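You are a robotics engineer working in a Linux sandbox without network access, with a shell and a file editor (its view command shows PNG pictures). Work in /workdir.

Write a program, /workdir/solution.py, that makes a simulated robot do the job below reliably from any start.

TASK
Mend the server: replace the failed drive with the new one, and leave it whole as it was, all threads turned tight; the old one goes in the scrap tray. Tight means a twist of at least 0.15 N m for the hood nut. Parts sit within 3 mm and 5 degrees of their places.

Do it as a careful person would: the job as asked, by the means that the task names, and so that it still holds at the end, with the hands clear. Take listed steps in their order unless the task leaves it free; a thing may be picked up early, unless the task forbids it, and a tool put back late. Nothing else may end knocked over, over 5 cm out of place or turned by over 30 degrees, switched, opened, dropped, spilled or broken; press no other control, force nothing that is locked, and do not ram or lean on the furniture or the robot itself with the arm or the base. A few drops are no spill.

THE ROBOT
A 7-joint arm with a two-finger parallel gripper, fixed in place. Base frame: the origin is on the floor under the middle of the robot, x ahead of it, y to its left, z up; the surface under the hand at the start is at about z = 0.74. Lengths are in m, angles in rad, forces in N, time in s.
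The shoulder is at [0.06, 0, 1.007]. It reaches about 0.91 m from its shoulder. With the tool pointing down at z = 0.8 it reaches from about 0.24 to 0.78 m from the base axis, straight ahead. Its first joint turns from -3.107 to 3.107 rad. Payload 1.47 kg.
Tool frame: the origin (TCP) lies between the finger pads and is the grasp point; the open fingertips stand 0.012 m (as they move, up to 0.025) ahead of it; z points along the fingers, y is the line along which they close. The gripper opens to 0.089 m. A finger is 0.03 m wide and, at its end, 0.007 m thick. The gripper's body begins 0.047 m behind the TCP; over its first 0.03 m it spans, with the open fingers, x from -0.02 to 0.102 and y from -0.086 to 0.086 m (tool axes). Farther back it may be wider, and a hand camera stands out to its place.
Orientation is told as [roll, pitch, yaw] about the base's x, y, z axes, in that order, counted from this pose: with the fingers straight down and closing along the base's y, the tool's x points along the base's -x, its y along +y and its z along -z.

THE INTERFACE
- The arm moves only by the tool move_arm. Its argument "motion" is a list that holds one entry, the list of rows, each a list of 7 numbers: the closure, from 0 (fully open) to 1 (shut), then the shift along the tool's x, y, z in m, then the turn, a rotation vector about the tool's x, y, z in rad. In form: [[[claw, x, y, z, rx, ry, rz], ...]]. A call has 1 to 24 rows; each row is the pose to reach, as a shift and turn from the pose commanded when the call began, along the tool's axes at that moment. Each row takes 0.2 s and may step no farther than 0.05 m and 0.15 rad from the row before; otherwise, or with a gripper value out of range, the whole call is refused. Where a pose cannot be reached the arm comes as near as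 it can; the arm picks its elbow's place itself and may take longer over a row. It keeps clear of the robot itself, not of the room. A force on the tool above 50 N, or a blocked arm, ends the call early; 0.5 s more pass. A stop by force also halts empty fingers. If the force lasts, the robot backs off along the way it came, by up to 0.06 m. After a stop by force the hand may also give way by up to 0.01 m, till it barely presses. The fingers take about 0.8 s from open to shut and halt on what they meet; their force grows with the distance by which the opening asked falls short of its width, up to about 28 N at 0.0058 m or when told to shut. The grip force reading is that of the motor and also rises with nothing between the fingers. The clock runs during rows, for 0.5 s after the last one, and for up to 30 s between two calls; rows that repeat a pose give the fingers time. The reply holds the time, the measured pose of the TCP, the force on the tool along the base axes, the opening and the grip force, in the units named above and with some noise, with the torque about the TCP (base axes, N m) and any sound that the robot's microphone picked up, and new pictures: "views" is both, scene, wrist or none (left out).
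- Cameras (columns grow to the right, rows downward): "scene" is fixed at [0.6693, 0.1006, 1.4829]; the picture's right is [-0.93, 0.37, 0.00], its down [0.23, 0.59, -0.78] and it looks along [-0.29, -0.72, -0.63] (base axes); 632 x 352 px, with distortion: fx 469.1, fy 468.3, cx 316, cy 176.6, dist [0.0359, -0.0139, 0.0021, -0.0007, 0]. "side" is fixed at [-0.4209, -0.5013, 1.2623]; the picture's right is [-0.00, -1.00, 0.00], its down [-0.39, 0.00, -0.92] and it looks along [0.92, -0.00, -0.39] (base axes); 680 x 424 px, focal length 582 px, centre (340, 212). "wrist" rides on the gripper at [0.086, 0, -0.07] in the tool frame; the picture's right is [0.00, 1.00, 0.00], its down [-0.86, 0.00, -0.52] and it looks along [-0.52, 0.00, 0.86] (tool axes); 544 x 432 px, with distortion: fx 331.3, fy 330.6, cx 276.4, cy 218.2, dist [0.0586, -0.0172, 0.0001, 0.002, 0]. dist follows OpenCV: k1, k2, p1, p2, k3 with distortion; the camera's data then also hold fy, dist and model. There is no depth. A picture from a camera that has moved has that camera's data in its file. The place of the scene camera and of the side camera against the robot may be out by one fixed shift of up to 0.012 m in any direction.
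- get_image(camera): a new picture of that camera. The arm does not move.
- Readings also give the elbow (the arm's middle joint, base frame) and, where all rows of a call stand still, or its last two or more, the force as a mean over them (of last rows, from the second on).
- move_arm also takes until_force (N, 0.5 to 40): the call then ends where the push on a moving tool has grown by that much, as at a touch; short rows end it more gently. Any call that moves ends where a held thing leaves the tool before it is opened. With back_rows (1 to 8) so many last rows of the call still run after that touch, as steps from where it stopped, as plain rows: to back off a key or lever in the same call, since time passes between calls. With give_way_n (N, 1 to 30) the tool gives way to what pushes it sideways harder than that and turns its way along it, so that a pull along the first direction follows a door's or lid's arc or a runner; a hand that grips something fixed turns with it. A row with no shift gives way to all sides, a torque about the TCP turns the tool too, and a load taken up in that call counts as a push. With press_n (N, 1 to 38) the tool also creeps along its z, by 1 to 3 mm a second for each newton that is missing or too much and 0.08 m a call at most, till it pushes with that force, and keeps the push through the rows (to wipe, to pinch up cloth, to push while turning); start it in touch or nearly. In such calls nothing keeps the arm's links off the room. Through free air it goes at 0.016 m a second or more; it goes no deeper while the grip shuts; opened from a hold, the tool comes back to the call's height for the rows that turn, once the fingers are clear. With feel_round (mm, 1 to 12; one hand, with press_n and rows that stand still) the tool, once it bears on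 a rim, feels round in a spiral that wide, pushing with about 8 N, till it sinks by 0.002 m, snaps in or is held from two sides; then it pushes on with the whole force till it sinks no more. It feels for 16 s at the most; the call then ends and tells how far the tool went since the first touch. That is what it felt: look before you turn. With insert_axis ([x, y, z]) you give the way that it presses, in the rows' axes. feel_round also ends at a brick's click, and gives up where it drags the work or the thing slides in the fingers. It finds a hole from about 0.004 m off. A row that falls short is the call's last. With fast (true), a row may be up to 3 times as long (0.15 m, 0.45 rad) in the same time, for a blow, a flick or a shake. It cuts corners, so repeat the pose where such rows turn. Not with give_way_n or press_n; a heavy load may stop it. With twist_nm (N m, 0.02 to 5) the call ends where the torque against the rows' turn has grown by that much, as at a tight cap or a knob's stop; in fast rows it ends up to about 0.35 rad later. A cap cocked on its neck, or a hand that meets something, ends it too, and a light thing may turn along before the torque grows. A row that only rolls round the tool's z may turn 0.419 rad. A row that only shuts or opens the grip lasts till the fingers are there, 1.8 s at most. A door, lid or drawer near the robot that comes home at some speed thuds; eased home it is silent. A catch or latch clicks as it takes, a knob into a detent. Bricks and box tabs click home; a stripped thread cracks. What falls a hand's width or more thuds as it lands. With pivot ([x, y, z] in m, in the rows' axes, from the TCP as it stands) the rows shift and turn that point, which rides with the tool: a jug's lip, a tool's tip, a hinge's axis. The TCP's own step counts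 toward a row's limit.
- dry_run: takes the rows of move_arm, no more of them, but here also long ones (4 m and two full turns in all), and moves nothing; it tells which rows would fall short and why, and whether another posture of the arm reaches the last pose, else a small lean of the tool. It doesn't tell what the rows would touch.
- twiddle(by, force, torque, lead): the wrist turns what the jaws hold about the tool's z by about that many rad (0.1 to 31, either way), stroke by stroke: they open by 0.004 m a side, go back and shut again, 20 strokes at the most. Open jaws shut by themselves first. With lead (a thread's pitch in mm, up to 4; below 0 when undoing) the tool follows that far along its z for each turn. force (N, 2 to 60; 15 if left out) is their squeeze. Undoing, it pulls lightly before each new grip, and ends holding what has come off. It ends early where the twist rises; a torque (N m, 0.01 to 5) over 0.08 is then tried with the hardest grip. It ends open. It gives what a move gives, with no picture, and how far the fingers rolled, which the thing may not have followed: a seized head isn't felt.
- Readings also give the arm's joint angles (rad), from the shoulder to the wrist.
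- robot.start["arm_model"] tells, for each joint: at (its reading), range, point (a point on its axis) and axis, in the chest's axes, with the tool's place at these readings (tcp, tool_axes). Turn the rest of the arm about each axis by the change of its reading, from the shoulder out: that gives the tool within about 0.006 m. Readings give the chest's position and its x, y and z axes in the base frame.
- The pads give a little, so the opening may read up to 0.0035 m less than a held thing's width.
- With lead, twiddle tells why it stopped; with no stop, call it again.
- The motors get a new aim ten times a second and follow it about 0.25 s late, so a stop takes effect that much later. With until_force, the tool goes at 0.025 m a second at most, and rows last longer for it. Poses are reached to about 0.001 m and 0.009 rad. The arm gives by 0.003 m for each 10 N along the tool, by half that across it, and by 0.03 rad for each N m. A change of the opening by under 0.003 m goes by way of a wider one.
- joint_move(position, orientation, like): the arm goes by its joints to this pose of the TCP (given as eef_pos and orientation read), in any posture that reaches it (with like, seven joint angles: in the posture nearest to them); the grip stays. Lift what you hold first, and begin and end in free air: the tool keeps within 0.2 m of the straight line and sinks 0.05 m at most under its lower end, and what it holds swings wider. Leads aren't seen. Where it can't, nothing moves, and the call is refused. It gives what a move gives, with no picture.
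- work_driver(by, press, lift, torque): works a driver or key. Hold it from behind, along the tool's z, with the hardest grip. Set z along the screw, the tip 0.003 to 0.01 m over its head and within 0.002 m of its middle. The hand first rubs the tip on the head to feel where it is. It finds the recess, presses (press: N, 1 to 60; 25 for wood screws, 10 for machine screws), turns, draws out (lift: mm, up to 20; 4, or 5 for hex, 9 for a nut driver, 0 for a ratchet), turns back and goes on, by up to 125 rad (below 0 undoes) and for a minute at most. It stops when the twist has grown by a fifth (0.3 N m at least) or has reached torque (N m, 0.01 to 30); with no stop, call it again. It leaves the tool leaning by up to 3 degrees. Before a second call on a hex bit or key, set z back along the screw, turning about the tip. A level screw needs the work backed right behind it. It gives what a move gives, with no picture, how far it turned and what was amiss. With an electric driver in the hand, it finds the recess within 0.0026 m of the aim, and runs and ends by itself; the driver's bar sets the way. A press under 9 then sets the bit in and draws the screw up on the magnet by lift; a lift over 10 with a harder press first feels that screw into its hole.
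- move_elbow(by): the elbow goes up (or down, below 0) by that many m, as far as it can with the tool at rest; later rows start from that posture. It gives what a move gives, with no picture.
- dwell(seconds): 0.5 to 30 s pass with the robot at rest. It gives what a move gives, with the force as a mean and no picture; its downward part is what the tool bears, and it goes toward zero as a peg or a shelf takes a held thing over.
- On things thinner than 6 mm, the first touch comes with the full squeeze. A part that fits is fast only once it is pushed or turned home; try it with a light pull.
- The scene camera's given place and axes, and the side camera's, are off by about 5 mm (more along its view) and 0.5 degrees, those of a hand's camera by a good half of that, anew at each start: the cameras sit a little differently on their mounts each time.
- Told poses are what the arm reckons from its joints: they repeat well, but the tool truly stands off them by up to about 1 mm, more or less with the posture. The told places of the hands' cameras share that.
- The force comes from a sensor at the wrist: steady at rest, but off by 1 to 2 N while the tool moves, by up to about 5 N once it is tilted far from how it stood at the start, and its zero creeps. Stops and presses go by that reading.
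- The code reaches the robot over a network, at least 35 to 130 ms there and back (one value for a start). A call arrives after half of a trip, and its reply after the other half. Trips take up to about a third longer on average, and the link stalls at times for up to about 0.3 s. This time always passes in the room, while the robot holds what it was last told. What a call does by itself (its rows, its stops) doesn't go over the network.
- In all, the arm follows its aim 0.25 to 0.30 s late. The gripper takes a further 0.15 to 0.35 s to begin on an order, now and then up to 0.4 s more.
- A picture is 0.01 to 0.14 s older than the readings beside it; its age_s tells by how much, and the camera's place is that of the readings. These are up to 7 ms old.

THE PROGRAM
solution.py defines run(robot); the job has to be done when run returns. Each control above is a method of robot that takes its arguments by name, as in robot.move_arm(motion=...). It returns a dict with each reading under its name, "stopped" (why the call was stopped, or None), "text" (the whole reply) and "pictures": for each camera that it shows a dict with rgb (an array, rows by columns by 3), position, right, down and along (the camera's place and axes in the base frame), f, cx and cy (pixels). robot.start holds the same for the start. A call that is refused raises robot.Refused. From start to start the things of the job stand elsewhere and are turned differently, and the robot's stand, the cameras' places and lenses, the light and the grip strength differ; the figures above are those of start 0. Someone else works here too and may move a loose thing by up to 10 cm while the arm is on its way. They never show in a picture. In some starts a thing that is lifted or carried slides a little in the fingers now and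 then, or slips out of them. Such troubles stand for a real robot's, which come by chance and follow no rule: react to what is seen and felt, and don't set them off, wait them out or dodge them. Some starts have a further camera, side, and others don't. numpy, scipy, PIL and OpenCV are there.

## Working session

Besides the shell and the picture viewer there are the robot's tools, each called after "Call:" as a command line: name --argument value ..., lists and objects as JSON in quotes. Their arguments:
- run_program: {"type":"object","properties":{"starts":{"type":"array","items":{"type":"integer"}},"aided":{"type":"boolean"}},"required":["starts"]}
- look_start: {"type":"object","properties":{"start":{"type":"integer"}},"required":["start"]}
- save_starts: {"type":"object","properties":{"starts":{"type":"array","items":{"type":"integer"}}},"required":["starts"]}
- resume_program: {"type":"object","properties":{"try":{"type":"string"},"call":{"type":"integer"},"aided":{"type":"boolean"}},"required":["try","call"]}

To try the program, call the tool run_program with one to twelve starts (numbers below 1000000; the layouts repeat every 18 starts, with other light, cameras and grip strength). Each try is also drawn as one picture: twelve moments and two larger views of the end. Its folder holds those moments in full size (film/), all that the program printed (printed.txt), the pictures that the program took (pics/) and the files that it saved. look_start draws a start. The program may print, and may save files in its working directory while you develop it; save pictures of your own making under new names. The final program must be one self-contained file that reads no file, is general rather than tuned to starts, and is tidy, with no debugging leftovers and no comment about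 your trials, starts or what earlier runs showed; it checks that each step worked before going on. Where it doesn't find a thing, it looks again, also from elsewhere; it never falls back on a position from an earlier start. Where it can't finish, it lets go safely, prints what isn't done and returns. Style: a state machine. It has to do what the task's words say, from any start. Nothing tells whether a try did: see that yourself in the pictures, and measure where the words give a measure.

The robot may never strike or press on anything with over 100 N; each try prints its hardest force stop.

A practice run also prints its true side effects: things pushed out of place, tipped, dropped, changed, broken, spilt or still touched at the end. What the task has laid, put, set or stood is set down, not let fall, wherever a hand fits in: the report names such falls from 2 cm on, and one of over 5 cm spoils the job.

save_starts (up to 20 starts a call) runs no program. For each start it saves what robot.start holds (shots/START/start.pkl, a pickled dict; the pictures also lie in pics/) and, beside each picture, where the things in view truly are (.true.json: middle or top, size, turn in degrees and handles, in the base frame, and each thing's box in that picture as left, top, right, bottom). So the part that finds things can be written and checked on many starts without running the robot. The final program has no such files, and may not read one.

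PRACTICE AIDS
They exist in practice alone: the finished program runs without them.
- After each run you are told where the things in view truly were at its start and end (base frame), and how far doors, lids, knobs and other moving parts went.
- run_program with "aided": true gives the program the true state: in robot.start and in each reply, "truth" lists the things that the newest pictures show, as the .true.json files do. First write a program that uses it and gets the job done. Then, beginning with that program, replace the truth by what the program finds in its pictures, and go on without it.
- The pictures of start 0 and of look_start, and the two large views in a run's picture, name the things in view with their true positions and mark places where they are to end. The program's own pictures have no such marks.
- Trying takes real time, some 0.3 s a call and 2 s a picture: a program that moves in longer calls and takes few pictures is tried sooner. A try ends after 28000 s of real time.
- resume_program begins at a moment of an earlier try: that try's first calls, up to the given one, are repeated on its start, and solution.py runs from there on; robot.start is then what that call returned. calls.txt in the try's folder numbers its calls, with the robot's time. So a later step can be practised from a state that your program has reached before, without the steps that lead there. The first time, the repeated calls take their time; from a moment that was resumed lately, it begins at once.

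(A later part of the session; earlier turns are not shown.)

```bash
cd /workdir && cat dev/aided009.py && cat lib0.py
```

```text
import numpy as np, cv2, pickle, math
from scipy.spatial.transform import Rotation as Rot
R0=np.diag([-1.,1.,-1.])
def Rof(o): return Rot.from_euler('xyz',o).as_matrix()@R0
def down(yaw,tilt=0.0):
    return Rot.from_euler('z',yaw).as_matrix()@Rot.from_euler('y',tilt).as_matrix()@R0
class Arm:
    def __init__(s,robot):
        s.r=robot; s.last=robot.start; s.p=np.array(s.last['eef_pos']); s.R=Rof(s.last['orientation']); s.claw=0.0
        s.n=0
    def note(s,res,tag=''):
        s.last=res
        ex=[l for l in res['text'].split('\n') if not l.startswith(('joint','elbow','chest','t:','eef','orient','force','moment','opening','gripper_f','mean force'))]
        print(tag,res['t'],res['eef_pos'],res['orientation'],'F',res.get('mean force',res['force']),'M',res['moment'],'w',res['opening'],res['gripper_force'],'; '.join(ex)[:150])
    def go(s,p=None,R=None,claw=None,step=0.04,rstep=0.14,hold=0,tag='',**kw):
        p=s.p.copy() if p is None else np.array(p,float); R=s.R if R is None else R
        if claw is not None: s.claw=claw
        while True:
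            d=s.R.T@(p-s.p); rv=Rot.from_matrix(s.R.T@R).as_rotvec()
            n=max(1,int(math.ceil(max(np.linalg.norm(d)/step,np.linalg.norm(rv)/rstep))))
            m=min(n,24-hold)
            rows=[[s.claw,*(d*(i+1)/n),*(rv*(i+1)/n)] for i in range(m)]
            if m==n: rows+= [rows[-1]]*hold
            res=s.r.move_arm(motion=[[[float(x) for x in r] for r in rows]],**kw)
            s.note(res,tag)
            if res['stopped']:
                s.p=np.array(res['eef_pos']); s.R=Rof(res['orientation']); return res
            s.p=s.p+s.R@(d*m/n); s.R=s.R@Rot.from_rotvec(rv*m/n).as_matrix()
            if m==n: return res
    def sync(s,res,tag=''):
        s.note(res,tag); s.p=np.array(res['eef_pos']); s.R=Rof(res['orientation'])
    def pic(s,name,cam='wrist'):
        res=s.r.get_image(camera=cam)
        pic=res['pictures'][cam]
        pickle.dump(dict(pic=pic,truth=res.get('truth'),eef=s.last['eef_pos'],ori=s.last['orientation']),open(f'{name}.pkl','wb'))
        cv2.imwrite(f'{name}.png',pic['rgb'][:,:,::-1])
        return res
class Kin:
    def __init__(s,start):
        m=start['arm_model']; s.at=np.array(m['at']); s.rng=np.array(m['range']); s.pt=np.array(m['point']); s.ax=np.array(m['axis'])
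        s.ax/=np.linalg.norm(s.ax,axis=1)[:,None]
        s.tcp=np.array(m['tcp']); s.Rt=Rot.from_matrix(np.array(m['tool_axes']).T).as_matrix(); s.o=np.array(start['chest position'])
    def fk(s,q):
        R=np.eye(3); t=np.zeros(3); A=[];P=[]
        for i in range(7):
            A.append(R@s.ax[i]); P.append(R@s.pt[i]+t)
            Ri=Rot.from_rotvec(s.ax[i]*(q[i]-s.at[i])).as_matrix()
            t=t+R@(s.pt[i]-Ri@s.pt[i]); R=R@Ri
        p=R@s.tcp+t; A=np.array(A);P=np.array(P)
        J=np.vstack([np.cross(A,p-P).T,A.T])
        return p+s.o,R@s.Rt,J
    def ik(s,p,R):
        az=math.atan2(p[1]-s.o[1]-s.pt[0][1],p[0]-s.o[0]-s.pt[0][0])
        yaw=math.atan2(R[1,0],R[0,0])
        q=np.array([az,0,0,1.7,0,1.4,(az-yaw+math.pi)%(2*math.pi)-math.pi])
        for _ in range(60):
            pp,RR,J=s.fk(q)
            e=np.r_[p-pp,Rot.from_matrix(R@RR.T).as_rotvec()]
            J[:,2]=0
            dq=J.T@np.linalg.solve(J@J.T+1e-4*np.eye(6),e)
            q+=dq/max(1,np.abs(dq).max()/0.3)
            if np.abs(e).max()<1e-5: break
        return q,np.abs(e).max()
def jm(a,k,p,R,tag='jm'):
    q,e=k.ik(np.array(p),R)
    res=a.r.joint_move(position=[float(x) for x in p],orientation=[float(x) for x in Rot.from_matrix(R@R0).as_euler('xyz')],like=[float(x) for x in q])
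    a.note(res,tag); a.p=np.array(p,float); a.R=R
    return res

def rows_to(a,poses,tag='',**kw):
    rows=[[a.claw,*(a.R.T@(p-a.p)),*Rot.from_matrix(a.R.T@R).as_rotvec()] for p,R in poses]
    res=a.r.move_arm(motion=[[[float(x) for x in r] for r in rows]],**kw); a.note(res,tag)
    if res['stopped']: a.p=np.array(res['eef_pos']); a.R=Rof(res['orientation'])
    else: a.p,a.R=poses[-1]
    return res
def showtruth(res,key):
    for t in res.get('truth') or []:
        if key in t['name']: print('   T',t['name'],t.get('centre'),t.get('yaw'),t.get('tilt'),t.get('foot_top_z'))
Z=np.array([0,0,1.])
def frame(t):
    y=math.radians(t['yaw']); c=np.array(t.get('centre') or t['top'],float); c[2]=0
    X=np.array([math.cos(y),math.sin(y),0]); Y=np.cross(Z,X)
    return (lambda x,yy,z:c+x*X+yy*Y+z*Z),X,Y,y
def run(robot):
    a=Arm(robot); k=Kin(robot.start); T={}; D=[]
    def upd(res,name=''):
        ds=[t for t in res['truth'] if t['name']=='drive']
        if ds: T['drives']=ds
        for t in res['truth']:
            n=t['name']
            if n=='drive' or (n=='scrap tray' and 'top' not in t): continue
            o=T.get(n); T[n]=t
            if o and (np.abs(np.array(o.get('centre') or o['top'])-(t.get('centre') or t['top'])).max()>0.0015 or o.get('tilt')!=t.get('tilt')): print('   CH',name,n,t.get('centre') or t['top'],t['yaw'],t.get('tilt'))
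    def pic(n): upd(a.pic(n),n)
    def look(P,dist,yaw,lean):
        R=down(yaw,lean); d=R@np.array([-0.375,0,0.927])
        return P-d*dist-R@np.array([0.086,0,-0.07]),R
    def held(w,what):
        if a.last['opening']<w-0.004:
            print('LOST',what); robot.dwell(seconds=1); pic('lost_w'); upd(a.pic('lost_s','scene'),'lost'); print(T); raise StopIteration
    upd(robot.start)
    try:
        S,X,Y,y=frame(T['server hood']); y0=y-math.pi/2+2*math.pi
        jm(a,k,*look(S(0.0,0,0.89),0.32,y0,0.45)); pic('h0')
        S,X,Y,y=frame(T['server hood']); y0=y-math.pi/2+2*math.pi
        a.go(S(0,0,1.0),down(y0+math.pi/2)); pic('h1')
        a.go(S(0,0,1.0),down(y0-math.pi/2)); pic('h2')
        a.go(S(0,0,1.0),down(y0)); pic('h3')
        S,X,Y,y=frame(T['server hood']); y0=y-math.pi/2+2*math.pi
        a.go(S(0.06,0,0.96),down(y0),claw=0.55); pic('n0')
        a.go(S(0.06,0,0.917),step=0.01,until_force=4); pic('n1')
        for i in range(5):
            r=robot.twiddle(by=-31,lead=-1.0,force=20); a.sync(r,'tw')
            if r['stopped']: break
        a.claw=1
        a.go(a.p+Z*0.04,step=0.01,tag='lift nut'); held(0.025,'nut')
        a.go(S(0.06,0,0.97),down(y0)); pic('n2'); held(0.025,'nut')
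        a.go(S(-0.15,-0.13,0.97)); held(0.025,'nut')
        a.go(S(-0.15,-0.13,0.79)); held(0.025,'nut')
        a.go(S(-0.15,-0.13,0.77),step=0.003,until_force=3,tag='set nut'); pic('n3')
        a.go(claw=0.5,hold=2)
        a.go(S(-0.15,-0.13,0.97))
        a.go(S(0,0,0.98),down(y0-math.pi/2)); pic('g0')
        S,X,Y,y=frame(T['server hood']); y0=y-math.pi/2+2*math.pi
        a.go(S(-0.004,0,0.94),down(y0-math.pi/2)); a.go(S(-0.004,0,0.917),step=0.01,until_force=4)
        a.go(claw=1,hold=2,tag='grip hood'); pic('g1')
        a.go(S(-0.004,0,0.99),step=0.01,hold=3,tag='lift hood'); pic('g2'); held(0.014,'hood')
        a.go(S(-0.23,-0.02,0.99)); held(0.014,'hood')
        a.go(S(-0.23,-0.02,0.83)); held(0.014,'hood')
        a.go(S(-0.23,-0.02,0.81),step=0.003,until_force=4,tag='set hood'); pic('g3')
        a.go(claw=0.5,hold=2)
        a.go(S(-0.23,-0.02,1.0))
        a.go(*look(S(0,0,0.884),0.2,y0,0.3),claw=0); pic('o0')
        a.go(*look(S(0.29,-0.03,0.76),0.36,y0,0.45)); pic('t0')
        S,X,Y,y=frame(T['server']); y0=y-math.pi/2+2*math.pi
        F,_,_,_=frame(T['failed drive']); xb=float((F(0,0,0)-S(0,0,0))@X); print('bay',xb)
        al=math.radians(30); R=down(y0+math.pi/2,-al)
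        p=F(-0.009,0,0.866)-0.015*R[:,0]-0.0239*R[:,2]
        a.go(p+Z*0.1,down(y0+math.pi/2),claw=0.38); pic('o1')
        a.go(p+Z*0.06,R); pic('o2')
        a.go(p+Z*0.025); a.go(p,step=0.005,until_force=4)
        a.go(claw=1,hold=2,tag='grip old')
        a.go(p+Z*0.01,step=0.002); held(0.04,'old')
        a.go(p+Z*0.125,step=0.01,hold=2,tag='out'); pic('o3'); held(0.04,'old')
        rel=R.T@(F(0,0,0.76)-p)
        a.go(S(xb,-0.12,1.05)); held(0.04,'old')
        Tr,TX,TY,ty=frame(T['scrap tray'])
        if TX@Y<0: TX=-TX
        R1=down(math.atan2(TX[1],TX[0])+math.pi,math.radians(48))
        f=Tr(0,0,0.757)+TX*0.066
        a.go(f+Z*0.2-R1@rel,R1); pic('t1'); held(0.04,'old')
        Tr,TX,TY,ty=frame(T['scrap tray'])
        if TX@Y<0: TX=-TX
        R1=down(math.atan2(TX[1],TX[0])+math.pi,math.radians(48))
        f=Tr(0,0,0.757)+TX*0.066
        a.go(f+Z*0.04-R1@rel,R1); pic('t2')
        a.go(f-Z*0.008-R1@rel,step=0.005,until_force=2,tag='touch'); pic('t3')
        a.go(claw=0.38,hold=3,tag='open')
        a.go(a.p-a.R[:,2]*0.05+Z*0.05); pic('t4')
        a.go(a.p+Z*0.12)
        nd=[d for d in T['drives'] if d['centre'][2]<0.815] or [t for t in robot.start['truth'] if t['name']=='drive']
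        N,NX,NY,ny=frame(nd[0])
        be=math.radians(20); R=down(ny-math.pi/2,be)
        p=N(0,0,0.854+0.015*math.sin(be))-0.0249*R[:,2]
        a.go(p+Z*0.09,R,claw=0.7); pic('d0')
        a.go(p+Z*0.03); pic('d1')
        a.go(p,step=0.005,until_force=4)
        a.go(claw=1,hold=2,tag='grip new'); pic('d2')
        a.go(p+Z*0.045,step=0.005,tag='lift'); held(0.01,'new')
        a.go(p+Z*0.15-NY*0.04,hold=2,tag='out'); pic('d3'); held(0.01,'new')
        rel=R.T@(N(0,0,0.748)-p)
        S,X,Y,y=frame(T['server']); y0=y-math.pi/2+2*math.pi; R=down(y0,be)
        q=S(xb,0,0.76)-R@rel
        a.go(q+Z*0.14,R); pic('d4'); held(0.01,'new')
        a.go(q+Z*0.11); pic('d5')
        r=a.go(q+Z*0.08,step=0.004,until_force=4,tag='enter')
        r=a.go(q+Z*0.006,step=0.005,until_force=5,tag='down')
        a.go(q-Z*0.008,step=0.001,until_force=12,tag='push'); pic('d6')
        a.go(claw=0.8,hold=2,tag='open')
        a.go(q+Z*0.08,step=0.01); pic('d7')
        Rh=down(y0-math.pi/2)
        a.go(S(-0.23,-0.02,0.98),Rh,claw=0.6); pic('k0')
        H,HX,HY,hy=frame(T['server hood']); h=H(-0.004,0,0.817); Rh=down(hy+math.pi)
        a.go(h+Z*0.08,Rh); pic('k1'); a.go(h+Z*0.02); a.go(h,step=0.005,until_force=4)
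        a.go(claw=1,hold=2,tag='grip hood')
        a.go(h+Z*0.17); pic('k2'); held(0.014,'hood')
        S,X,Y,y=frame(T['server']); y0=y-math.pi/2+2*math.pi; Rh=down(y0-math.pi/2)
        g=S(-0.004,0,0.917)
        a.go(g+Z*0.07,Rh); pic('k3'); held(0.014,'hood')
        a.go(g+Z*0.03,step=0.005,until_force=4,tag='hood30'); pic('k4')
        a.go(g-Z*0.005,step=0.004,until_force=5,tag='hood'); pic('k5')
        a.go(claw=0.6,hold=2)
        a.go(g+Z*0.06); pic('k6')
        a.go(S(-0.15,-0.13,0.97),down(y0),claw=0.5); pic('m0')
        n=np.array(T['hood nut']['centre']); n[2]=0.7746
        a.go(n+Z*0.05); pic('m1'); a.go(n,step=0.005,until_force=4)
        a.go(claw=1,hold=2,tag='grip nut'); pic('m2')
        a.go(n+Z*0.2); held(0.025,'nut')
        S,X,Y,y=frame(T['server']); y0=y-math.pi/2+2*math.pi
        a.go(S(0.06,0,0.97)); pic('m3'); held(0.025,'nut'); a.go(S(0.06,0,0.94)); pic('m4')
        a.go(S(0.06,0,0.915),step=0.002,until_force=3,tag='nut on'); pic('m5')
        for i in range(5):
            r=robot.twiddle(by=31,lead=1.0,force=20,torque=0.25); a.sync(r,'tw')
            if r['stopped']: break
        a.go(a.p+Z*0.05,claw=0.5); pic('e')
    except StopIteration: pass
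import numpy as np, cv2, pickle, math
from scipy.spatial.transform import Rotation as Rot
R0=np.diag([-1.,1.,-1.])
def Rof(o): return Rot.from_euler('xyz',o).as_matrix()@R0
def down(yaw,tilt=0.0):
    return Rot.from_euler('z',yaw).as_matrix()@Rot.from_euler('y',tilt).as_matrix()@R0
class Arm:
    def __init__(s,robot):
        s.r=robot; s.last=robot.start; s.p=np.array(s.last['eef_pos']); s.R=Rof(s.last['orientation']); s.claw=0.0
        s.n=0
    def note(s,res,tag=''):
        s.last=res
        ex=[l for l in res['text'].split('\n') if not l.startswith(('joint','elbow','chest','t:','eef','orient','force','moment','opening','gripper_f','mean force'))]
        print(tag,res['t'],res['eef_pos'],res['orientation'],'F',res.get('mean force',res['force']),'M',res['moment'],'w',res['opening'],res['gripper_force'],'; '.join(ex)[:150])
    def go(s,p=None,R=None,claw=None,step=0.04,rstep=0.14,hold=0,tag='',**kw):
        p=s.p.copy() if p is None else np.array(p,float); R=s.R if R is None else R
        if claw is not None: s.claw=claw
        while True:
            d=s.R.T@(p-s.p); rv=Rot.from_matrix(s.R.T@R).as_rotvec()
            n=max(1,int(math.ceil(max(np.linalg.norm(d)/step,np.linalg.norm(rv)/rstep))))
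            m=min(n,24-hold)
            rows=[[s.claw,*(d*(i+1)/n),*(rv*(i+1)/n)] for i in range(m)]
            if m==n: rows+= [rows[-1]]*hold
            res=s.r.move_arm(motion=[[[float(x) for x in r] for r in rows]],**kw)
            s.note(res,tag)
            if res['stopped']:
                s.p=np.array(res['eef_pos']); s.R=Rof(res['orientation']); return res
            s.p=s.p+s.R@(d*m/n); s.R=s.R@Rot.from_rotvec(rv*m/n).as_matrix()
            if m==n: return res
    def sync(s,res,tag=''):
        s.note(res,tag); s.p=np.array(res['eef_pos']); s.R=Rof(res['orientation'])
    def pic(s,name,cam='wrist'):
        res=s.r.get_image(camera=cam)
        pic=res['pictures'][cam]
        pickle.dump(dict(pic=pic,truth=res.get('truth'),eef=s.last['eef_pos'],ori=s.last['orientation']),open(f'{name}.pkl','wb'))
        cv2.imwrite(f'{name}.png',pic['rgb'][:,:,::-1])
        return res
class Kin:
    def __init__(s,start):
        m=start['arm_model']; s.at=np.array(m['at']); s.rng=np.array(m['range']); s.pt=np.array(m['point']); s.ax=np.array(m['axis'])
        s.ax/=np.linalg.norm(s.ax,axis=1)[:,None]
        s.tcp=np.array(m['tcp']); s.Rt=Rot.from_matrix(np.array(m['tool_axes']).T).as_matrix(); s.o=np.array(start['chest position'])
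    def fk(s,q):
        R=np.eye(3); t=np.zeros(3); A=[];P=[]
        for i in range(7):
            A.append(R@s.ax[i]); P.append(R@s.pt[i]+t)
            Ri=Rot.from_rotvec(s.ax[i]*(q[i]-s.at[i])).as_matrix()
            t=t+R@(s.pt[i]-Ri@s.pt[i]); R=R@Ri
        p=R@s.tcp+t; A=np.array(A);P=np.array(P)
        J=np.vstack([np.cross(A,p-P).T,A.T])
        return p+s.o,R@s.Rt,J
    def ik(s,p,R):
        az=math.atan2(p[1]-s.o[1]-s.pt[0][1],p[0]-s.o[0]-s.pt[0][0])
        yaw=math.atan2(R[1,0],R[0,0])
        q=np.array([az,0,0,1.7,0,1.4,(az-yaw+math.pi)%(2*math.pi)-math.pi])
        for _ in range(60):
            pp,RR,J=s.fk(q)
            e=np.r_[p-pp,Rot.from_matrix(R@RR.T).as_rotvec()]
            J[:,2]=0
            dq=J.T@np.linalg.solve(J@J.T+1e-4*np.eye(6),e)
            q+=dq/max(1,np.abs(dq).max()/0.3)
            if np.abs(e).max()<1e-5: break
        return q,np.abs(e).max()
def jm(a,k,p,R,tag='jm'):
    q,e=k.ik(np.array(p),R)
    res=a.r.joint_move(position=[float(x) for x in p],orientation=[float(x) for x in Rot.from_matrix(R@R0).as_euler('xyz')],like=[float(x) for x in q])
    a.note(res,tag); a.p=np.array(p,float); a.R=R
    return res

def rows_to(a,poses,tag='',**kw):
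    rows=[[a.claw,*(a.R.T@(p-a.p)),*Rot.from_matrix(a.R.T@R).as_rotvec()] for p,R in poses]
    res=a.r.move_arm(motion=[[[float(x) for x in r] for r in rows]],**kw); a.note(res,tag)
    if res['stopped']: a.p=np.array(res['eef_pos']); a.R=Rof(res['orientation'])
    else: a.p,a.R=poses[-1]
    return res
def showtruth(res,key):
    for t in res.get('truth') or []:
        if key in t['name']: print('   T',t['name'],t.get('centre'),t.get('yaw'),t.get('tilt'),t.get('foot_top_z'))
```

```bash
cd /workdir && cat dev/t9.py && cat dev/bundle.py && cat dev/t10.py dev/t11.py dev/t13.py; cat mont.py
```

```text
from bundle import *
def tab(eye,colour,hx=0.005,hy=0.02,ty=-0.0133):
    E=box_edges(eye,(0,(hy+ty)/2,-0.01),(hx,(hy-ty)/2,0.01),colour,None,0.00201)
    return np.vstack([E[E[:,1]>ty+1e-4],rectangle(0,(ty-hy)/2,hx,(hy+ty)/2,0,1,0.00151,BLUE)])
def body(eye,hx=.0085,hy=.038,top=-.02,bot=-.12):
    E=box_edges(eye,(0,0,(top+bot)/2),(hx,hy,(top-bot)/2),-RED,BLUE,0.00301)
    E=np.vstack([E,line((-hx,hy,top),(hx,hy,top),(0,-1,0),8,BLUE)]) 
    return E[~hidden(eye,E[:,:3],Pose([0,0,0]),(0,0,-.01),(.0055,.0205,.0105))]
ims=[]
for s in SS:
    F=server(s); G=F@Pose([.17,.04,.872]); o=[]
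    for k in ['t0','d0','d1','d2']:
        v=view(s,k); E=clear(v,G,tab(G.inverse()(v.pose.p),GREEN-RED),{'d2':.01,'t0':.089}.get(k,.0267))
        P,q=fit(v,G,E,[.003,.003,.0005,0,0,.05],(6,3,2)); o.append('%s %s %.2f'%(k,(G.inverse()@P).vec[[0,1,2,5]].round(1),q))
        if s in (11,2) and k=='d1': ims.append(draw(v,P,E,4,found=fit.last[1])[500:1500,800:1400])
    held=v.tool.inverse()@P
    for k in ['d3','d4','d5']:
        if s==0 and k!='d3': continue
        v=view(s,k); G=v.tool@held; e=G.inverse()(v.pose.p); E=clear(v,G,np.vstack([tab(e,GREEN-RED),body(e)]),.01)
        P,q=fit(v,G,E,[.001,.003,.006,.05,.01,.01],(12,6,3,2)); D=G.inverse()@P; o.append('%s %s foot%s %.2f'%(k,D.vec.round(1),((D([0,0,-.124]))[:2]*1e3).round(1),q))
        if s in (11,2,0) and k in('d3',) or s==11 and k=='d5': ims.append(draw(v,P,E,4,found=fit.last[1])[500:1500,800:1400])
    print(s,*o)
mont(ims,'tmp/m1.png',3)
from common import *; from v2 import *
from scipy.optimize import least_squares
def bundle(model,dims,obs,free,reaches=(5,3,2),label=''):
    """obs: list of (group,view,pose,w); free: spreads per group; model(eye,*dims)"""
    names=list(dims); d=np.array([dims[n] for n in names]); groups=sorted({o[0] for o in obs}); X={g:np.zeros(6) for g in groups}
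    for reach in reaches:
        data=[]
        for g,v,G,w in obs:
            P=G.nudged(X[g]); eye=P.inverse()(v.pose.p); E=model(eye,*d); dE=[(model(eye,*(d+1e-7*np.eye(len(d))[i]))[:,:3]-E[:,:3])/1e-7 for i in range(len(d))]
            tag=np.c_[E,np.arange(len(E))]; tag=clear(v,P,tag,w)
            if not len(tag): continue
            pts,f,n,_=find_edges(v,P,tag[:,:12],reach)
            idx=[np.flatnonzero((E[:,:3]==p).all(1))[0] for p in pts]
            if len(idx): data.append((g,v,G,pts,np.array(dE)[:,idx],f,n))
        fr=np.flatnonzero(free); d0=d.copy()
        def res(x):
            out=[]
            for g,v,G,pts,dE,f,n in data:
                xx=np.zeros(6); xx[fr]=x[len(d)+groups.index(g)*len(fr):][:len(fr)]*1e-3
                out.append(((v.project(G.nudged(xx)(pts+np.einsum('i,ijk->jk',x[:len(d)]*1e-3,dE)))-f)*n).sum(1))
            return np.r_[np.concatenate(out),x[len(d):]*1e-3/np.tile(np.array(free)[fr],len(groups))*0.3,x[:len(d)]*0.05]
        x0=np.r_[np.zeros(len(d)),np.concatenate([X[g][fr] for g in groups])*1e3]
        r=least_squares(res,x0,loss='cauchy',f_scale=0.5,max_nfev=12)
        d=d0+r.x[:len(d)]*1e-3
        for i,g in enumerate(groups): X[g][fr]=r.x[len(d)+i*len(fr):][:len(fr)]*1e-3
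    print(label,{n:round(float(x*1e3),2) for n,x in zip(names,d)},'med',np.median(abs(r.fun)).round(3),len(r.fun))
    print('  ',[(X[g][fr]*1e3).round(1).tolist() for g in groups])
    return d,X
from common import *
for s in SS[1:]:
    print(s,[[ (t['centre'][2],t['tilt']) for t in load(s,k)['truth'] if t['name']=='drive'] for k in ['d6','d7']])
from bundle import *
ims=[]
for s in [11,8]:
  for k,w in [('n0',.04),('h0',.089),('n2',.025)]:
    v=view(s,k); F=v.tool@Pose([0,0,fingertip(w)])
    ims.append(ortho(v,F,0.015,(w/2-.004,w/2+.016),(-.02,.005),0.00004,plane='yz'))
mont(ims,'tmp/m1.png',3)
from common import *; from v2 import *
def col(v,P): return np.median(v.sample(v.rgb,v.project(np.array(P))[None])[0],0)
for s in SS:
    F=server(s); v=view(s,'h0'); hood=col(v,F([(x,y,.89) for x in (-.06,-.03,0,.03) for y in (-.03,.03)])); g=hood.mean()/hood
    def c(k,*P):
        x=col(view(s,k),F(list(P)))*g; return '%d:%+.2f%+.2f'%(x.mean(),(x[0]-x[1])/(x[0]+x[1]),(x[2]-x[1])/(x[2]+x[1]))
    print(s,hood.astype(int),'board',c('h0',(-.2,0,.748)),'table',c('h0',(-.2,.19,.74)),'nut',c('h0',(.052,0,.908)),c('m0' if s in(1,2,3,5,6,9,11,12) else 'n1',(-.15,-.138,.766) if s in(1,2,3,5,6,9,11,12) else (.06,-.008,.908)),'green',c('o0',(-.031,.018,.884)),'red',c('o0',(-.002,.018,.884)),'yel',c('t0',(.28,-.02 if s not in (0,8) else .1,.752)),'deck',c('o0',(.05,-.03,.852)),'parked hood',c('o0',(-.19,.01,.79)))
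st=pickle.load(open('shots/0/start.pkl','rb')); print(st['arm_model'],st['chest position'])
ims=[]
for s in [11,2]:
    v=view(s,'o3'); F=server(s); D=F@Pose([-.002,0,.884+.125]); ims.append(ortho(v,D,-.0085,(-.05,.05),(-.135,.01),0.00015,plane='yz'))
    v=view(s,'t4'); t=truth(load(s,'t4'),'failed drive'); D=Pose.level(t['centre'],F.yaw); ims.append(ortho(v,D,.0085,(-.05,.05),(-.0725,.0725),0.00015))
mont(ims,'tmp/m1.png',4,0.7)
import sys,cv2,numpy as np
def mont(files,out,cols=3,scale=1.0):
    ims=[]
    for f in files:
        im=cv2.imread(f) if isinstance(f,str) else f
        if scale!=1: im=cv2.resize(im,None,fx=scale,fy=scale,interpolation=cv2.INTER_CUBIC if scale>1 else cv2.INTER_AREA)
        im=im.copy()
        if isinstance(f,str): cv2.putText(im,'/'.join(f.split('/')[-3:])[-34:],(3,12),0,0.4,(0,255,255),1)
        ims.append(im)
    h=max(i.shape[0] for i in ims); w=max(i.shape[1] for i in ims)
    rows=(len(ims)+cols-1)//cols
    M=np.zeros((rows*h,cols*w,3),np.uint8)
    for k,i in enumerate(ims): M[k//cols*h:k//cols*h+i.shape[0],k%cols*w:k%cols*w+i.shape[1]]=i
    cv2.imwrite(out,M)
if __name__=='__main__':
    mont(sys.argv[4:],sys.argv[1],int(sys.argv[2]),float(sys.argv[3]))
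```

```bash
cd /workdir && cat runs/009_start1/printed.txt | cut -c1-220 | head -120; ls runs/009_start1
```

```text
jm 2.8 [0.3935, -0.464, 1.1084] [-0.003, 0.448, 2.355] F [0.0, 0.7, 0.3] M [-0.08, 0.02, -0.03] w 0.0888 0.0 
 6.0 [0.4405, -0.5118, 1.0002] [-0.003, 0.0, -2.351] F [0.0, 0.1, 0.1] M [-0.02, 0.01, 0.0] w 0.0888 0.1 
 12.2 [0.4408, -0.512, 1.0006] [-0.002, 0.0, 0.787] F [0.1, 0.0, 0.1] M [-0.01, 0.01, 0.0] w 0.0888 0.0 
 15.5 [0.4404, -0.5123, 1.0007] [0.0, 0.0, 2.358] F [0.2, -0.2, -0.2] M [0.02, 0.03, 0.0] w 0.0888 0.1 
 18.1 [0.3982, -0.5548, 0.9595] [-0.002, -0.002, 2.356] F [0.0, -0.3, -0.2] M [0.04, 0.01, 0.01] w 0.04 0.0 
 20.6 [0.3984, -0.5541, 0.917] [-0.002, -0.002, 2.356] F [-0.2, 0.0, 0.0] M [0.0, -0.03, 0.01] w 0.04 0.2 
tw 87.5 [0.3987, -0.554, 0.9202] [-0.007, -0.002, -1.312] F [0.29, -0.11, -0.05] M [0.05, 0.06, 0.0] w 0.0384 0.1 fingers rolled: -15.184; strokes: 6
tw 149.8 [0.3986, -0.5541, 0.9228] [0.002, -0.009, -1.311] F [0.0, -0.18, -0.03] M [0.03, 0.0, 0.0] w 0.0384 0.0 fingers rolled: -12.566; strokes: 5
tw 209.1 [0.3979, -0.5547, 0.9293] [0.014, -0.009, -1.314] F [-0.2, -0.3, 0.1] M [0.04, -0.03, 0.0] w 0.0252 27.6 fingers rolled: -12.566; strokes: 5; stopped: it has come off its thread and is still held
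lift nut 210.8 [0.3983, -0.5542, 0.9695] [0.014, -0.007, -1.313] F [0.1, -0.4, -0.3] M [0.06, 0.02, 0.0] w 0.0252 27.7 
 215.3 [0.3985, -0.5541, 0.9709] [-0.002, 0.002, 2.363] F [-0.2, -0.2, 0.1] M [0.04, -0.03, 0.01] w 0.0252 27.5 
   CH n2 hood nut [0.399, -0.554, 0.952] -136.0 1
 217.7 [0.4542, -0.3134, 0.9704] [-0.002, -0.005, 2.361] F [0.0, -0.3, -0.1] M [0.02, 0.0, 0.01] w 0.0252 27.5 
 219.4 [0.4549, -0.314, 0.7911] [-0.002, 0.0, 2.362] F [-0.2, -0.4, 0.4] M [0.05, -0.03, -0.01] w 0.0252 27.9 
set nut 221.4 [0.4545, -0.3136, 0.7763] [-0.002, -0.002, 2.362] F [-0.3, -0.1, 0.6] M [0.03, -0.01, 0.0] w 0.0252 28.6 stopped in row 7: the force on the tool changed by as much as was asked; the commanded pose now lies 
   CH n3 hood nut [0.455, -0.314, 0.757] -136.0 1
 223.3 [0.4545, -0.3136, 0.7764] [-0.002, -0.002, 2.362] F [-0.09, -0.3, 0.04] M [0.04, 0.0, 0.0] w 0.0444 0.1 
 225.1 [0.4552, -0.3136, 0.9709] [-0.002, 0.0, 2.362] F [-0.2, -0.1, 0.1] M [0.02, -0.02, 0.0] w 0.0444 0.2 
 228.2 [0.4411, -0.5115, 0.9807] [0.002, 0.0, 0.784] F [-0.1, -0.3, 0.1] M [0.03, -0.02, 0.0] w 0.0444 0.1 
   CH g0 hood nut [0.455, -0.314, 0.757] -136.0 0
 229.4 [0.4437, -0.5087, 0.9408] [0.003, 0.0, 0.787] F [0.2, -0.2, 0.1] M [0.03, 0.02, 0.0] w 0.0444 0.1 
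 231.0 [0.4435, -0.5091, 0.9174] [0.003, 0.0, 0.787] F [-0.1, -0.4, 0.2] M [0.06, -0.02, 0.01] w 0.0444 0.0 
grip hood 232.9 [0.4437, -0.5088, 0.9171] [0.002, 0.0, 0.787] F [0.1, -0.46, 0.22] M [0.02, -0.04, -0.01] w 0.0139 28.4 
lift hood 235.9 [0.4434, -0.509, 0.9898] [0.003, 0.0, 0.787] F [-0.08, -0.21, -2.21] M [0.04, -0.01, 0.01] w 0.0139 27.3 
   CH g2 server hood [0.441, -0.512, 0.952] -135.0 0
 238.7 [0.5887, -0.3355, 0.99] [-0.002, 0.003, 0.784] F [0.1, -0.2, -2.3] M [0.02, 0.01, 0.0] w 0.0139 27.4 
 241.2 [0.5895, -0.3361, 0.8305] [-0.002, 0.003, 0.784] F [0.0, -0.4, -2.8] M [0.05, 0.0, -0.01] w 0.0139 27.9 
set hood 243.1 [0.5894, -0.3352, 0.8202] [-0.002, 0.003, 0.786] F [-0.3, -0.5, -1.1] M [-0.14, 0.03, -0.04] w 0.0139 28.1 stopped in row 6: the force on the tool changed by as much as was asked; the commanded pose now li
   CH g3 server hood [0.587, -0.338, 0.779] -135.0 0
 245.9 [0.5893, -0.3355, 0.8191] [-0.002, 0.003, 0.786] F [-0.15, -0.14, -0.3] M [0.02, 0.0, 0.01] w 0.0444 0.1 
 247.8 [0.5893, -0.3355, 0.999] [-0.004, 0.003, 0.786] F [0.2, -0.4, 0.1] M [0.06, 0.03, 0.0] w 0.0444 0.0 
 251.0 [0.4087, -0.4807, 0.9896] [-0.003, 0.297, 2.353] F [-0.1, -0.1, 0.2] M [0.02, 0.01, 0.0] w 0.0888 0.0 
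 253.5 [0.1635, -0.6455, 1.0165] [-0.004, 0.443, 2.351] F [0.1, 0.6, 0.1] M [-0.06, 0.03, -0.03] w 0.0888 0.0 
bay -0.0014142135623730963
 257.5 [0.4461, -0.5058, 0.9926] [0.002, 0.005, -2.36] F [0.0, 0.0, 0.1] M [0.0, 0.01, 0.01] w 0.0548 0.1 
 259.3 [0.4461, -0.5064, 0.9535] [0.001, -0.518, -2.363] F [-0.6, -1.6, -0.3] M [0.18, -0.05, -0.04] w 0.0548 0.1 
 261.1 [0.4468, -0.5053, 0.9178] [0.0, -0.518, -2.361] F [-0.6, -1.0, -0.6] M [0.1, -0.05, -0.02] w 0.0548 0.0 
 263.0 [0.447, -0.5053, 0.8936] [0.0, -0.518, -2.361] F [-0.5, -0.9, -0.4] M [0.11, -0.04, -0.02] w 0.0548 0.0 
grip old 264.9 [0.4475, -0.5055, 0.8938] [0.0, -0.522, -2.362] F [-0.34, -1.16, -0.45] M [0.1, 0.04, -0.04] w 0.04 27.5 
 266.7 [0.4471, -0.5059, 0.9031] [0.002, -0.52, -2.362] F [-0.4, -1.2, -2.6] M [0.14, -0.03, -0.04] w 0.04 27.6 heard: pop
out 270.2 [0.4472, -0.5059, 1.0183] [0.002, -0.52, -2.362] F [-0.62, -1.2, -2.49] M [0.16, -0.01, -0.05] w 0.04 27.9 
   CH o3 failed drive [0.442, -0.511, 0.944] -135.0 0
 271.8 [0.3568, -0.4253, 1.0478] [-0.002, -0.52, -2.36] F [-0.6, -1.1, -3.1] M [0.11, -0.04, -0.02] w 0.04 27.4 
 275.8 [0.1408, -0.6221, 0.991] [0.002, 0.838, 2.354] F [-0.2, 1.3, -1.6] M [0.02, 0.15, -0.1] w 0.04 27.2 
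   CH t1 failed drive [0.191, -0.673, 0.968] 136.0 77
 278.4 [0.1408, -0.6221, 0.8311] [0.004, 0.838, 2.356] F [0.0, 1.2, -1.2] M [0.05, 0.16, -0.08] w 0.04 27.4 
   CH t2 failed drive [0.19, -0.673, 0.808] 136.0 77
touch 281.1 [0.1396, -0.6218, 0.7951] [0.002, 0.836, 2.354] F [-0.6, 0.9, -1.6] M [0.05, 0.1, -0.03] w 0.04 27.8 stopped in row 9: the force on the tool changed by as much as was asked; the commanded pose now lies on the
   CH t3 failed drive [0.19, -0.673, 0.772] 136.0 77
open 283.9 [0.1405, -0.622, 0.7955] [0.002, 0.836, 2.356] F [-0.29, 1.22, 0.32] M [-0.06, 0.03, -0.06] w 0.0556 0.1 
 285.3 [0.1146, -0.5947, 0.8788] [0.002, 0.836, 2.356] F [-0.4, 1.5, 0.6] M [-0.1, 0.02, -0.1] w 0.0556 0.0 
   CH t4 failed drive [0.19, -0.672, 0.76] -107.0 90
 286.8 [0.1145, -0.5953, 0.9992] [0.002, 0.834, 2.354] F [-0.6, 1.2, 0.3] M [-0.1, -0.04, -0.05] w 0.0556 0.1 
 289.5 [0.3439, -0.6551, 0.9733] [-0.004, 0.354, 2.352] F [0.1, 0.2, 0.1] M [-0.03, 0.02, -0.02] w 0.0264 0.0 
 291.5 [0.344, -0.6555, 0.9134] [-0.005, 0.349, 2.355] F [0.0, 0.1, 0.4] M [-0.01, 0.02, 0.0] w 0.0264 0.1 
 293.7 [0.3443, -0.6551, 0.8835] [-0.005, 0.349, 2.353] F [-0.1, 0.1, 0.0] M [-0.02, -0.01, 0.01] w 0.0264 0.1 
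grip new 295.4 [0.3443, -0.6551, 0.8836] [-0.005, 0.349, 2.355] F [-0.13, 0.01, 0.07] M [-0.01, -0.01, 0.01] w 0.01 27.8 
lift 298.3 [0.3439, -0.655, 0.9286] [-0.005, 0.348, 2.355] F [0.0, -0.2, -2.1] M [0.03, 0.02, 0.0] w 0.01 27.8 
out 299.9 [0.3153, -0.6266, 1.0331] [-0.007, 0.347, 2.355] F [-0.13, 0.63, -1.4] M [-0.03, 0.03, -0.01] w 0.01 28.0 
 302.6 [0.4352, -0.5064, 1.0358] [-0.005, 0.347, 2.353] F [0.0, 0.1, -1.9] M [0.0, 0.02, 0.0] w 0.01 27.7 
 303.6 [0.4351, -0.5074, 1.0069] [-0.005, 0.349, 2.352] F [-0.4, 0.1, -1.8] M [-0.02, -0.02, 0.0] w 0.01 28.1 
enter 306.1 [0.4361, -0.5062, 0.9762] [-0.007, 0.354, 2.352] F [1.5, -0.5, -1.8] M [-0.13, -0.15, -0.03] w 0.01 28.2 
down 309.8 [0.4364, -0.5057, 0.9024] [-0.009, 0.351, 2.354] F [2.1, 1.2, -0.7] M [-0.04, -0.14, -0.01] w 0.01 28.8 
push 312.6 [0.4368, -0.5057, 0.9003] [-0.007, 0.351, 2.354] F [1.0, 0.8, 0.6] M [-0.01, -0.08, 0.04] w 0.01 28.2 heard: snap; stopped in row 11: the force on the tool changed by as much as was asked; the commanded pose n
open 315.2 [0.4368, -0.5045, 0.899] [-0.007, 0.351, 2.354] F [0.5, 0.79, 0.65] M [-0.01, -0.02, 0.01] w 0.0175 0.0 heard: pop
 317.4 [0.4363, -0.5045, 0.9742] [-0.007, 0.351, 2.354] F [-0.1, -0.1, 0.0] M [0.0, 0.0, 0.0] w 0.0175 0.0 
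 320.7 [0.5903, -0.3343, 0.9778] [0.002, 0.007, 0.787] F [-0.1, -0.2, 0.2] M [0.04, -0.01, 0.0] w 0.0355 0.0 
 322.1 [0.5905, -0.335, 0.8961] [0.002, 0.003, 0.791] F [0.0, -0.6, 0.1] M [0.08, 0.0, 0.0] w 0.0355 0.0 
 323.3 [0.5901, -0.336, 0.8356] [0.002, 0.005, 0.791] F [0.2, -0.3, 0.1] M [0.03, 0.02, 0.0] w 0.0355 0.1 
 325.1 [0.5899, -0.3353, 0.8151] [0.002, 0.005, 0.791] F [-0.1, -0.5, 0.1] M [0.07, -0.01, 0.01] w 0.0355 0.0 
grip hood 326.9 [0.5898, -0.3353, 0.8154] [0.002, 0.003, 0.789] F [-0.18, -0.46, -0.05] M [-0.01, -0.11, -0.04] w 0.0139 27.3 
 328.8 [0.59, -0.3355, 0.9858] [0.002, 0.005, 0.791] F [-0.1, -0.3, -2.5] M [0.04, 0.0, 0.0] w 0.0139 27.3 
   CH k2 server hood [0.587, -0.339, 0.949] -135.0 0
 331.6 [0.4445, -0.5081, 0.9864] [0.003, 0.003, 0.787] F [-0.1, -0.3, -2.5] M [0.05, -0.02, -0.01] w 0.0139 27.9 
   CH k3 server hood [0.441, -0.511, 0.95] -135.0 0
hood30 335.1 [0.4437, -0.5082, 0.9464] [0.003, 0.003, 0.787] F [0.1, -0.3, -2.6] M [0.06, 0.01, 0.0] w 0.0139 27.6 
   CH k4 server hood [0.441, -0.511, 0.91] -135.0 0
hood 338.1 [0.4443, -0.5088, 0.9154] [0.003, 0.003, 0.787] F [0.0, -0.3, -1.7] M [0.07, -0.04, 0.01] w 0.0139 28.0 stopped in row 9: the force on the tool changed by as much as was asked; the commanded pose now lies on t
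   CH k5 server hood [0.441, -0.512, 0.879] -135.0 0
 340.3 [0.4443, -0.5089, 0.9154] [0.003, 0.003, 0.787] F [-0.04, -0.39, -0.38] M [0.07, 0.02, -0.01] w 0.0355 0.1 
 341.4 [0.4425, -0.5087, 0.9771] [0.003, 0.003, 0.787] F [0.2, -0.1, -0.5] M [0.02, 0.04, -0.01] w 0.0355 0.0 
 344.6 [0.4548, -0.3129, 0.9693] [0.002, 0.004, 2.353] F [-0.2, -0.3, -0.1] M [0.06, -0.01, 0.0] w 0.0444 0.0 
 346.3 [0.4544, -0.3134, 0.8239] [0.002, 0.004, 2.355] F [0.0, -0.3, -0.1] M [0.04, 0.01, -0.01] w 0.0444 0.1 
 349.3 [0.4548, -0.3135, 0.7741] [0.002, 0.004, 2.355] F [0.0, -0.5, 0.1] M [0.08, 0.01, 0.0] w 0.0444 0.0 
grip nut 351.2 [0.4545, -0.3138, 0.7737] [0.002, 0.004, 2.355] F [0.07, -0.4, 0.07] M [0.06, 0.04, 0.0] w 0.0252 28.1 
   CH m2 hood nut [0.454, -0.314, 0.757] -136.0 1
 353.8 [0.4555, -0.3138, 0.9738] [0.002, 0.004, 2.355] F [0.1, -0.4, 0.2] M [0.05, 0.01, -0.01] w 0.0252 28.2 
 356.0 [0.3984, -0.5538, 0.9688] [0.002, 0.004, 2.355] F [-0.1, -0.4, -0.1] M [0.05, 0.0, 0.0] w 0.0252 27.7 
   CH m3 hood nut [0.399, -0.554, 0.953] -136.0 1
 357.1 [0.3985, -0.5537, 0.9398] [0.002, 0.005, 2.355] F [-0.1, -0.4, 0.4] M [0.05, -0.01, 0.0] w 0.0252 28.2 
   CH m4 hood nut [0.398, -0.553, 0.922] -136.0 1
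nut on 360.0 [0.3987, -0.5544, 0.9216] [0.0, 0.004, 2.355] F [0.7, -0.7, 0.9] M [0.09, 0.0, 0.0] w 0.0252 28.0 stopped in row 11: the force on the tool changed by as much as was asked; the commanded pose now lies on the 
   CH m5 hood nut [0.398, -0.554, 0.905] -136.0 0
tw 424.0 [0.3982, -0.5541, 0.9181] [0.002, 0.012, -0.969] F [0.0, -0.21, 0.01] M [0.06, 0.02, -0.01] w 0.0379 0.1 fingers rolled: 19.024; strokes: 7
tw 485.9 [0.3976, -0.5543, 0.916] [0.011, 0.005, -0.979] F [0.71, -0.87, 0.0] M [0.07, 0.05, -0.01] w 0.0379 0.1 fingers rolled: 15.708; strokes: 6
tw 520.4 [0.3985, -0.5545, 0.9154] [0.0, -0.007, 1.625] F [0.13, -0.49, 0.15] M [0.05, 0.04, -0.02] w 0.0376 0.0 fingers rolled: 3.176; strokes: 4; stopped: the twist at the wrist rose to the torque asked for
 521.6 [0.3986, -0.5539, 0.9654] [0.0, -0.007, 1.625] F [0.1, -0.3, 0.2] M [0.04, 0.02, -0.01] w 0.0444 0.1 
   CH e hood nut [0.398, -0.554, 0.899] -162.0 0
calls.txt
d0.pkl
d0.png
d1.pkl
d1.png
d2.pkl
d2.png
d3.pkl
d3.png
d4.pkl
d4.png
d5.pkl
d5.png
d6.pkl
d6.png
d7.pkl
d7.png
e.pkl
e.png
film
film.png
g0.pkl
g0.png
g1.pkl
g1.png
g2.pkl
g2.png
g3.pkl
g3.png
h0.pkl
h0.png
h1.pkl
h1.png
h2.pkl
h2.png
h3.pkl
h3.png
k0.pkl
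k0.png
k1.pkl
k1.png
k2.pkl
k2.png
k3.pkl
k3.png
k4.pkl
k4.png
k5.pkl
k5.png
k6.pkl
k6.png
m0.pkl
m0.png
m1.pkl
m1.png
m2.pkl
m2.png
m3.pkl
m3.png
m4.pkl
m4.png
m5.pkl
m5.png
n0.pkl
n0.png
n1.pkl
n1.png
n2.pkl
n2.png
n3.pkl
n3.png
o0.pkl
o0.png
o1.pkl
o1.png
o2.pkl
o2.png
o3.pkl
o3.png
pics
printed.txt
solution.py
t0.pkl
t0.png
t1.pkl
t1.png
t2.pkl
t2.png
t3.pkl
t3.png
t4.pkl
t4.png
```

View /workdir/start0/pics/000_scene.png

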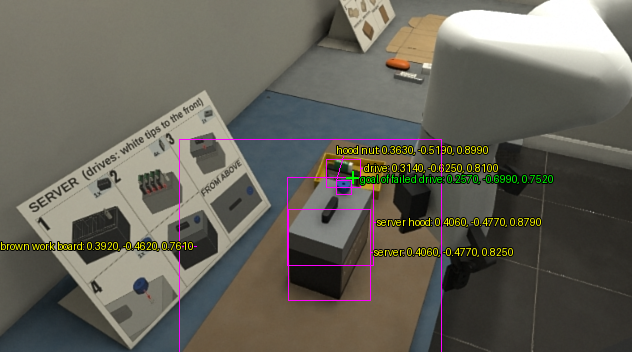

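```bash
cd /workdir && python mont.py tmp/m1.png 4 0.9 $(for k in h0 h1 h2 h3 n0 n2 g0 g2 o0 o1 o2 o3; do echo runs/009_start2/$k.png; done); python mont.py tmp/m2.png 4 0.9 $(for k in t0 t1 t2 t4 d0 d3 d4 d7 k0 k3 m0 m3; do echo runs/009_start2/$k.png; done)
```

```text
(no output)
```

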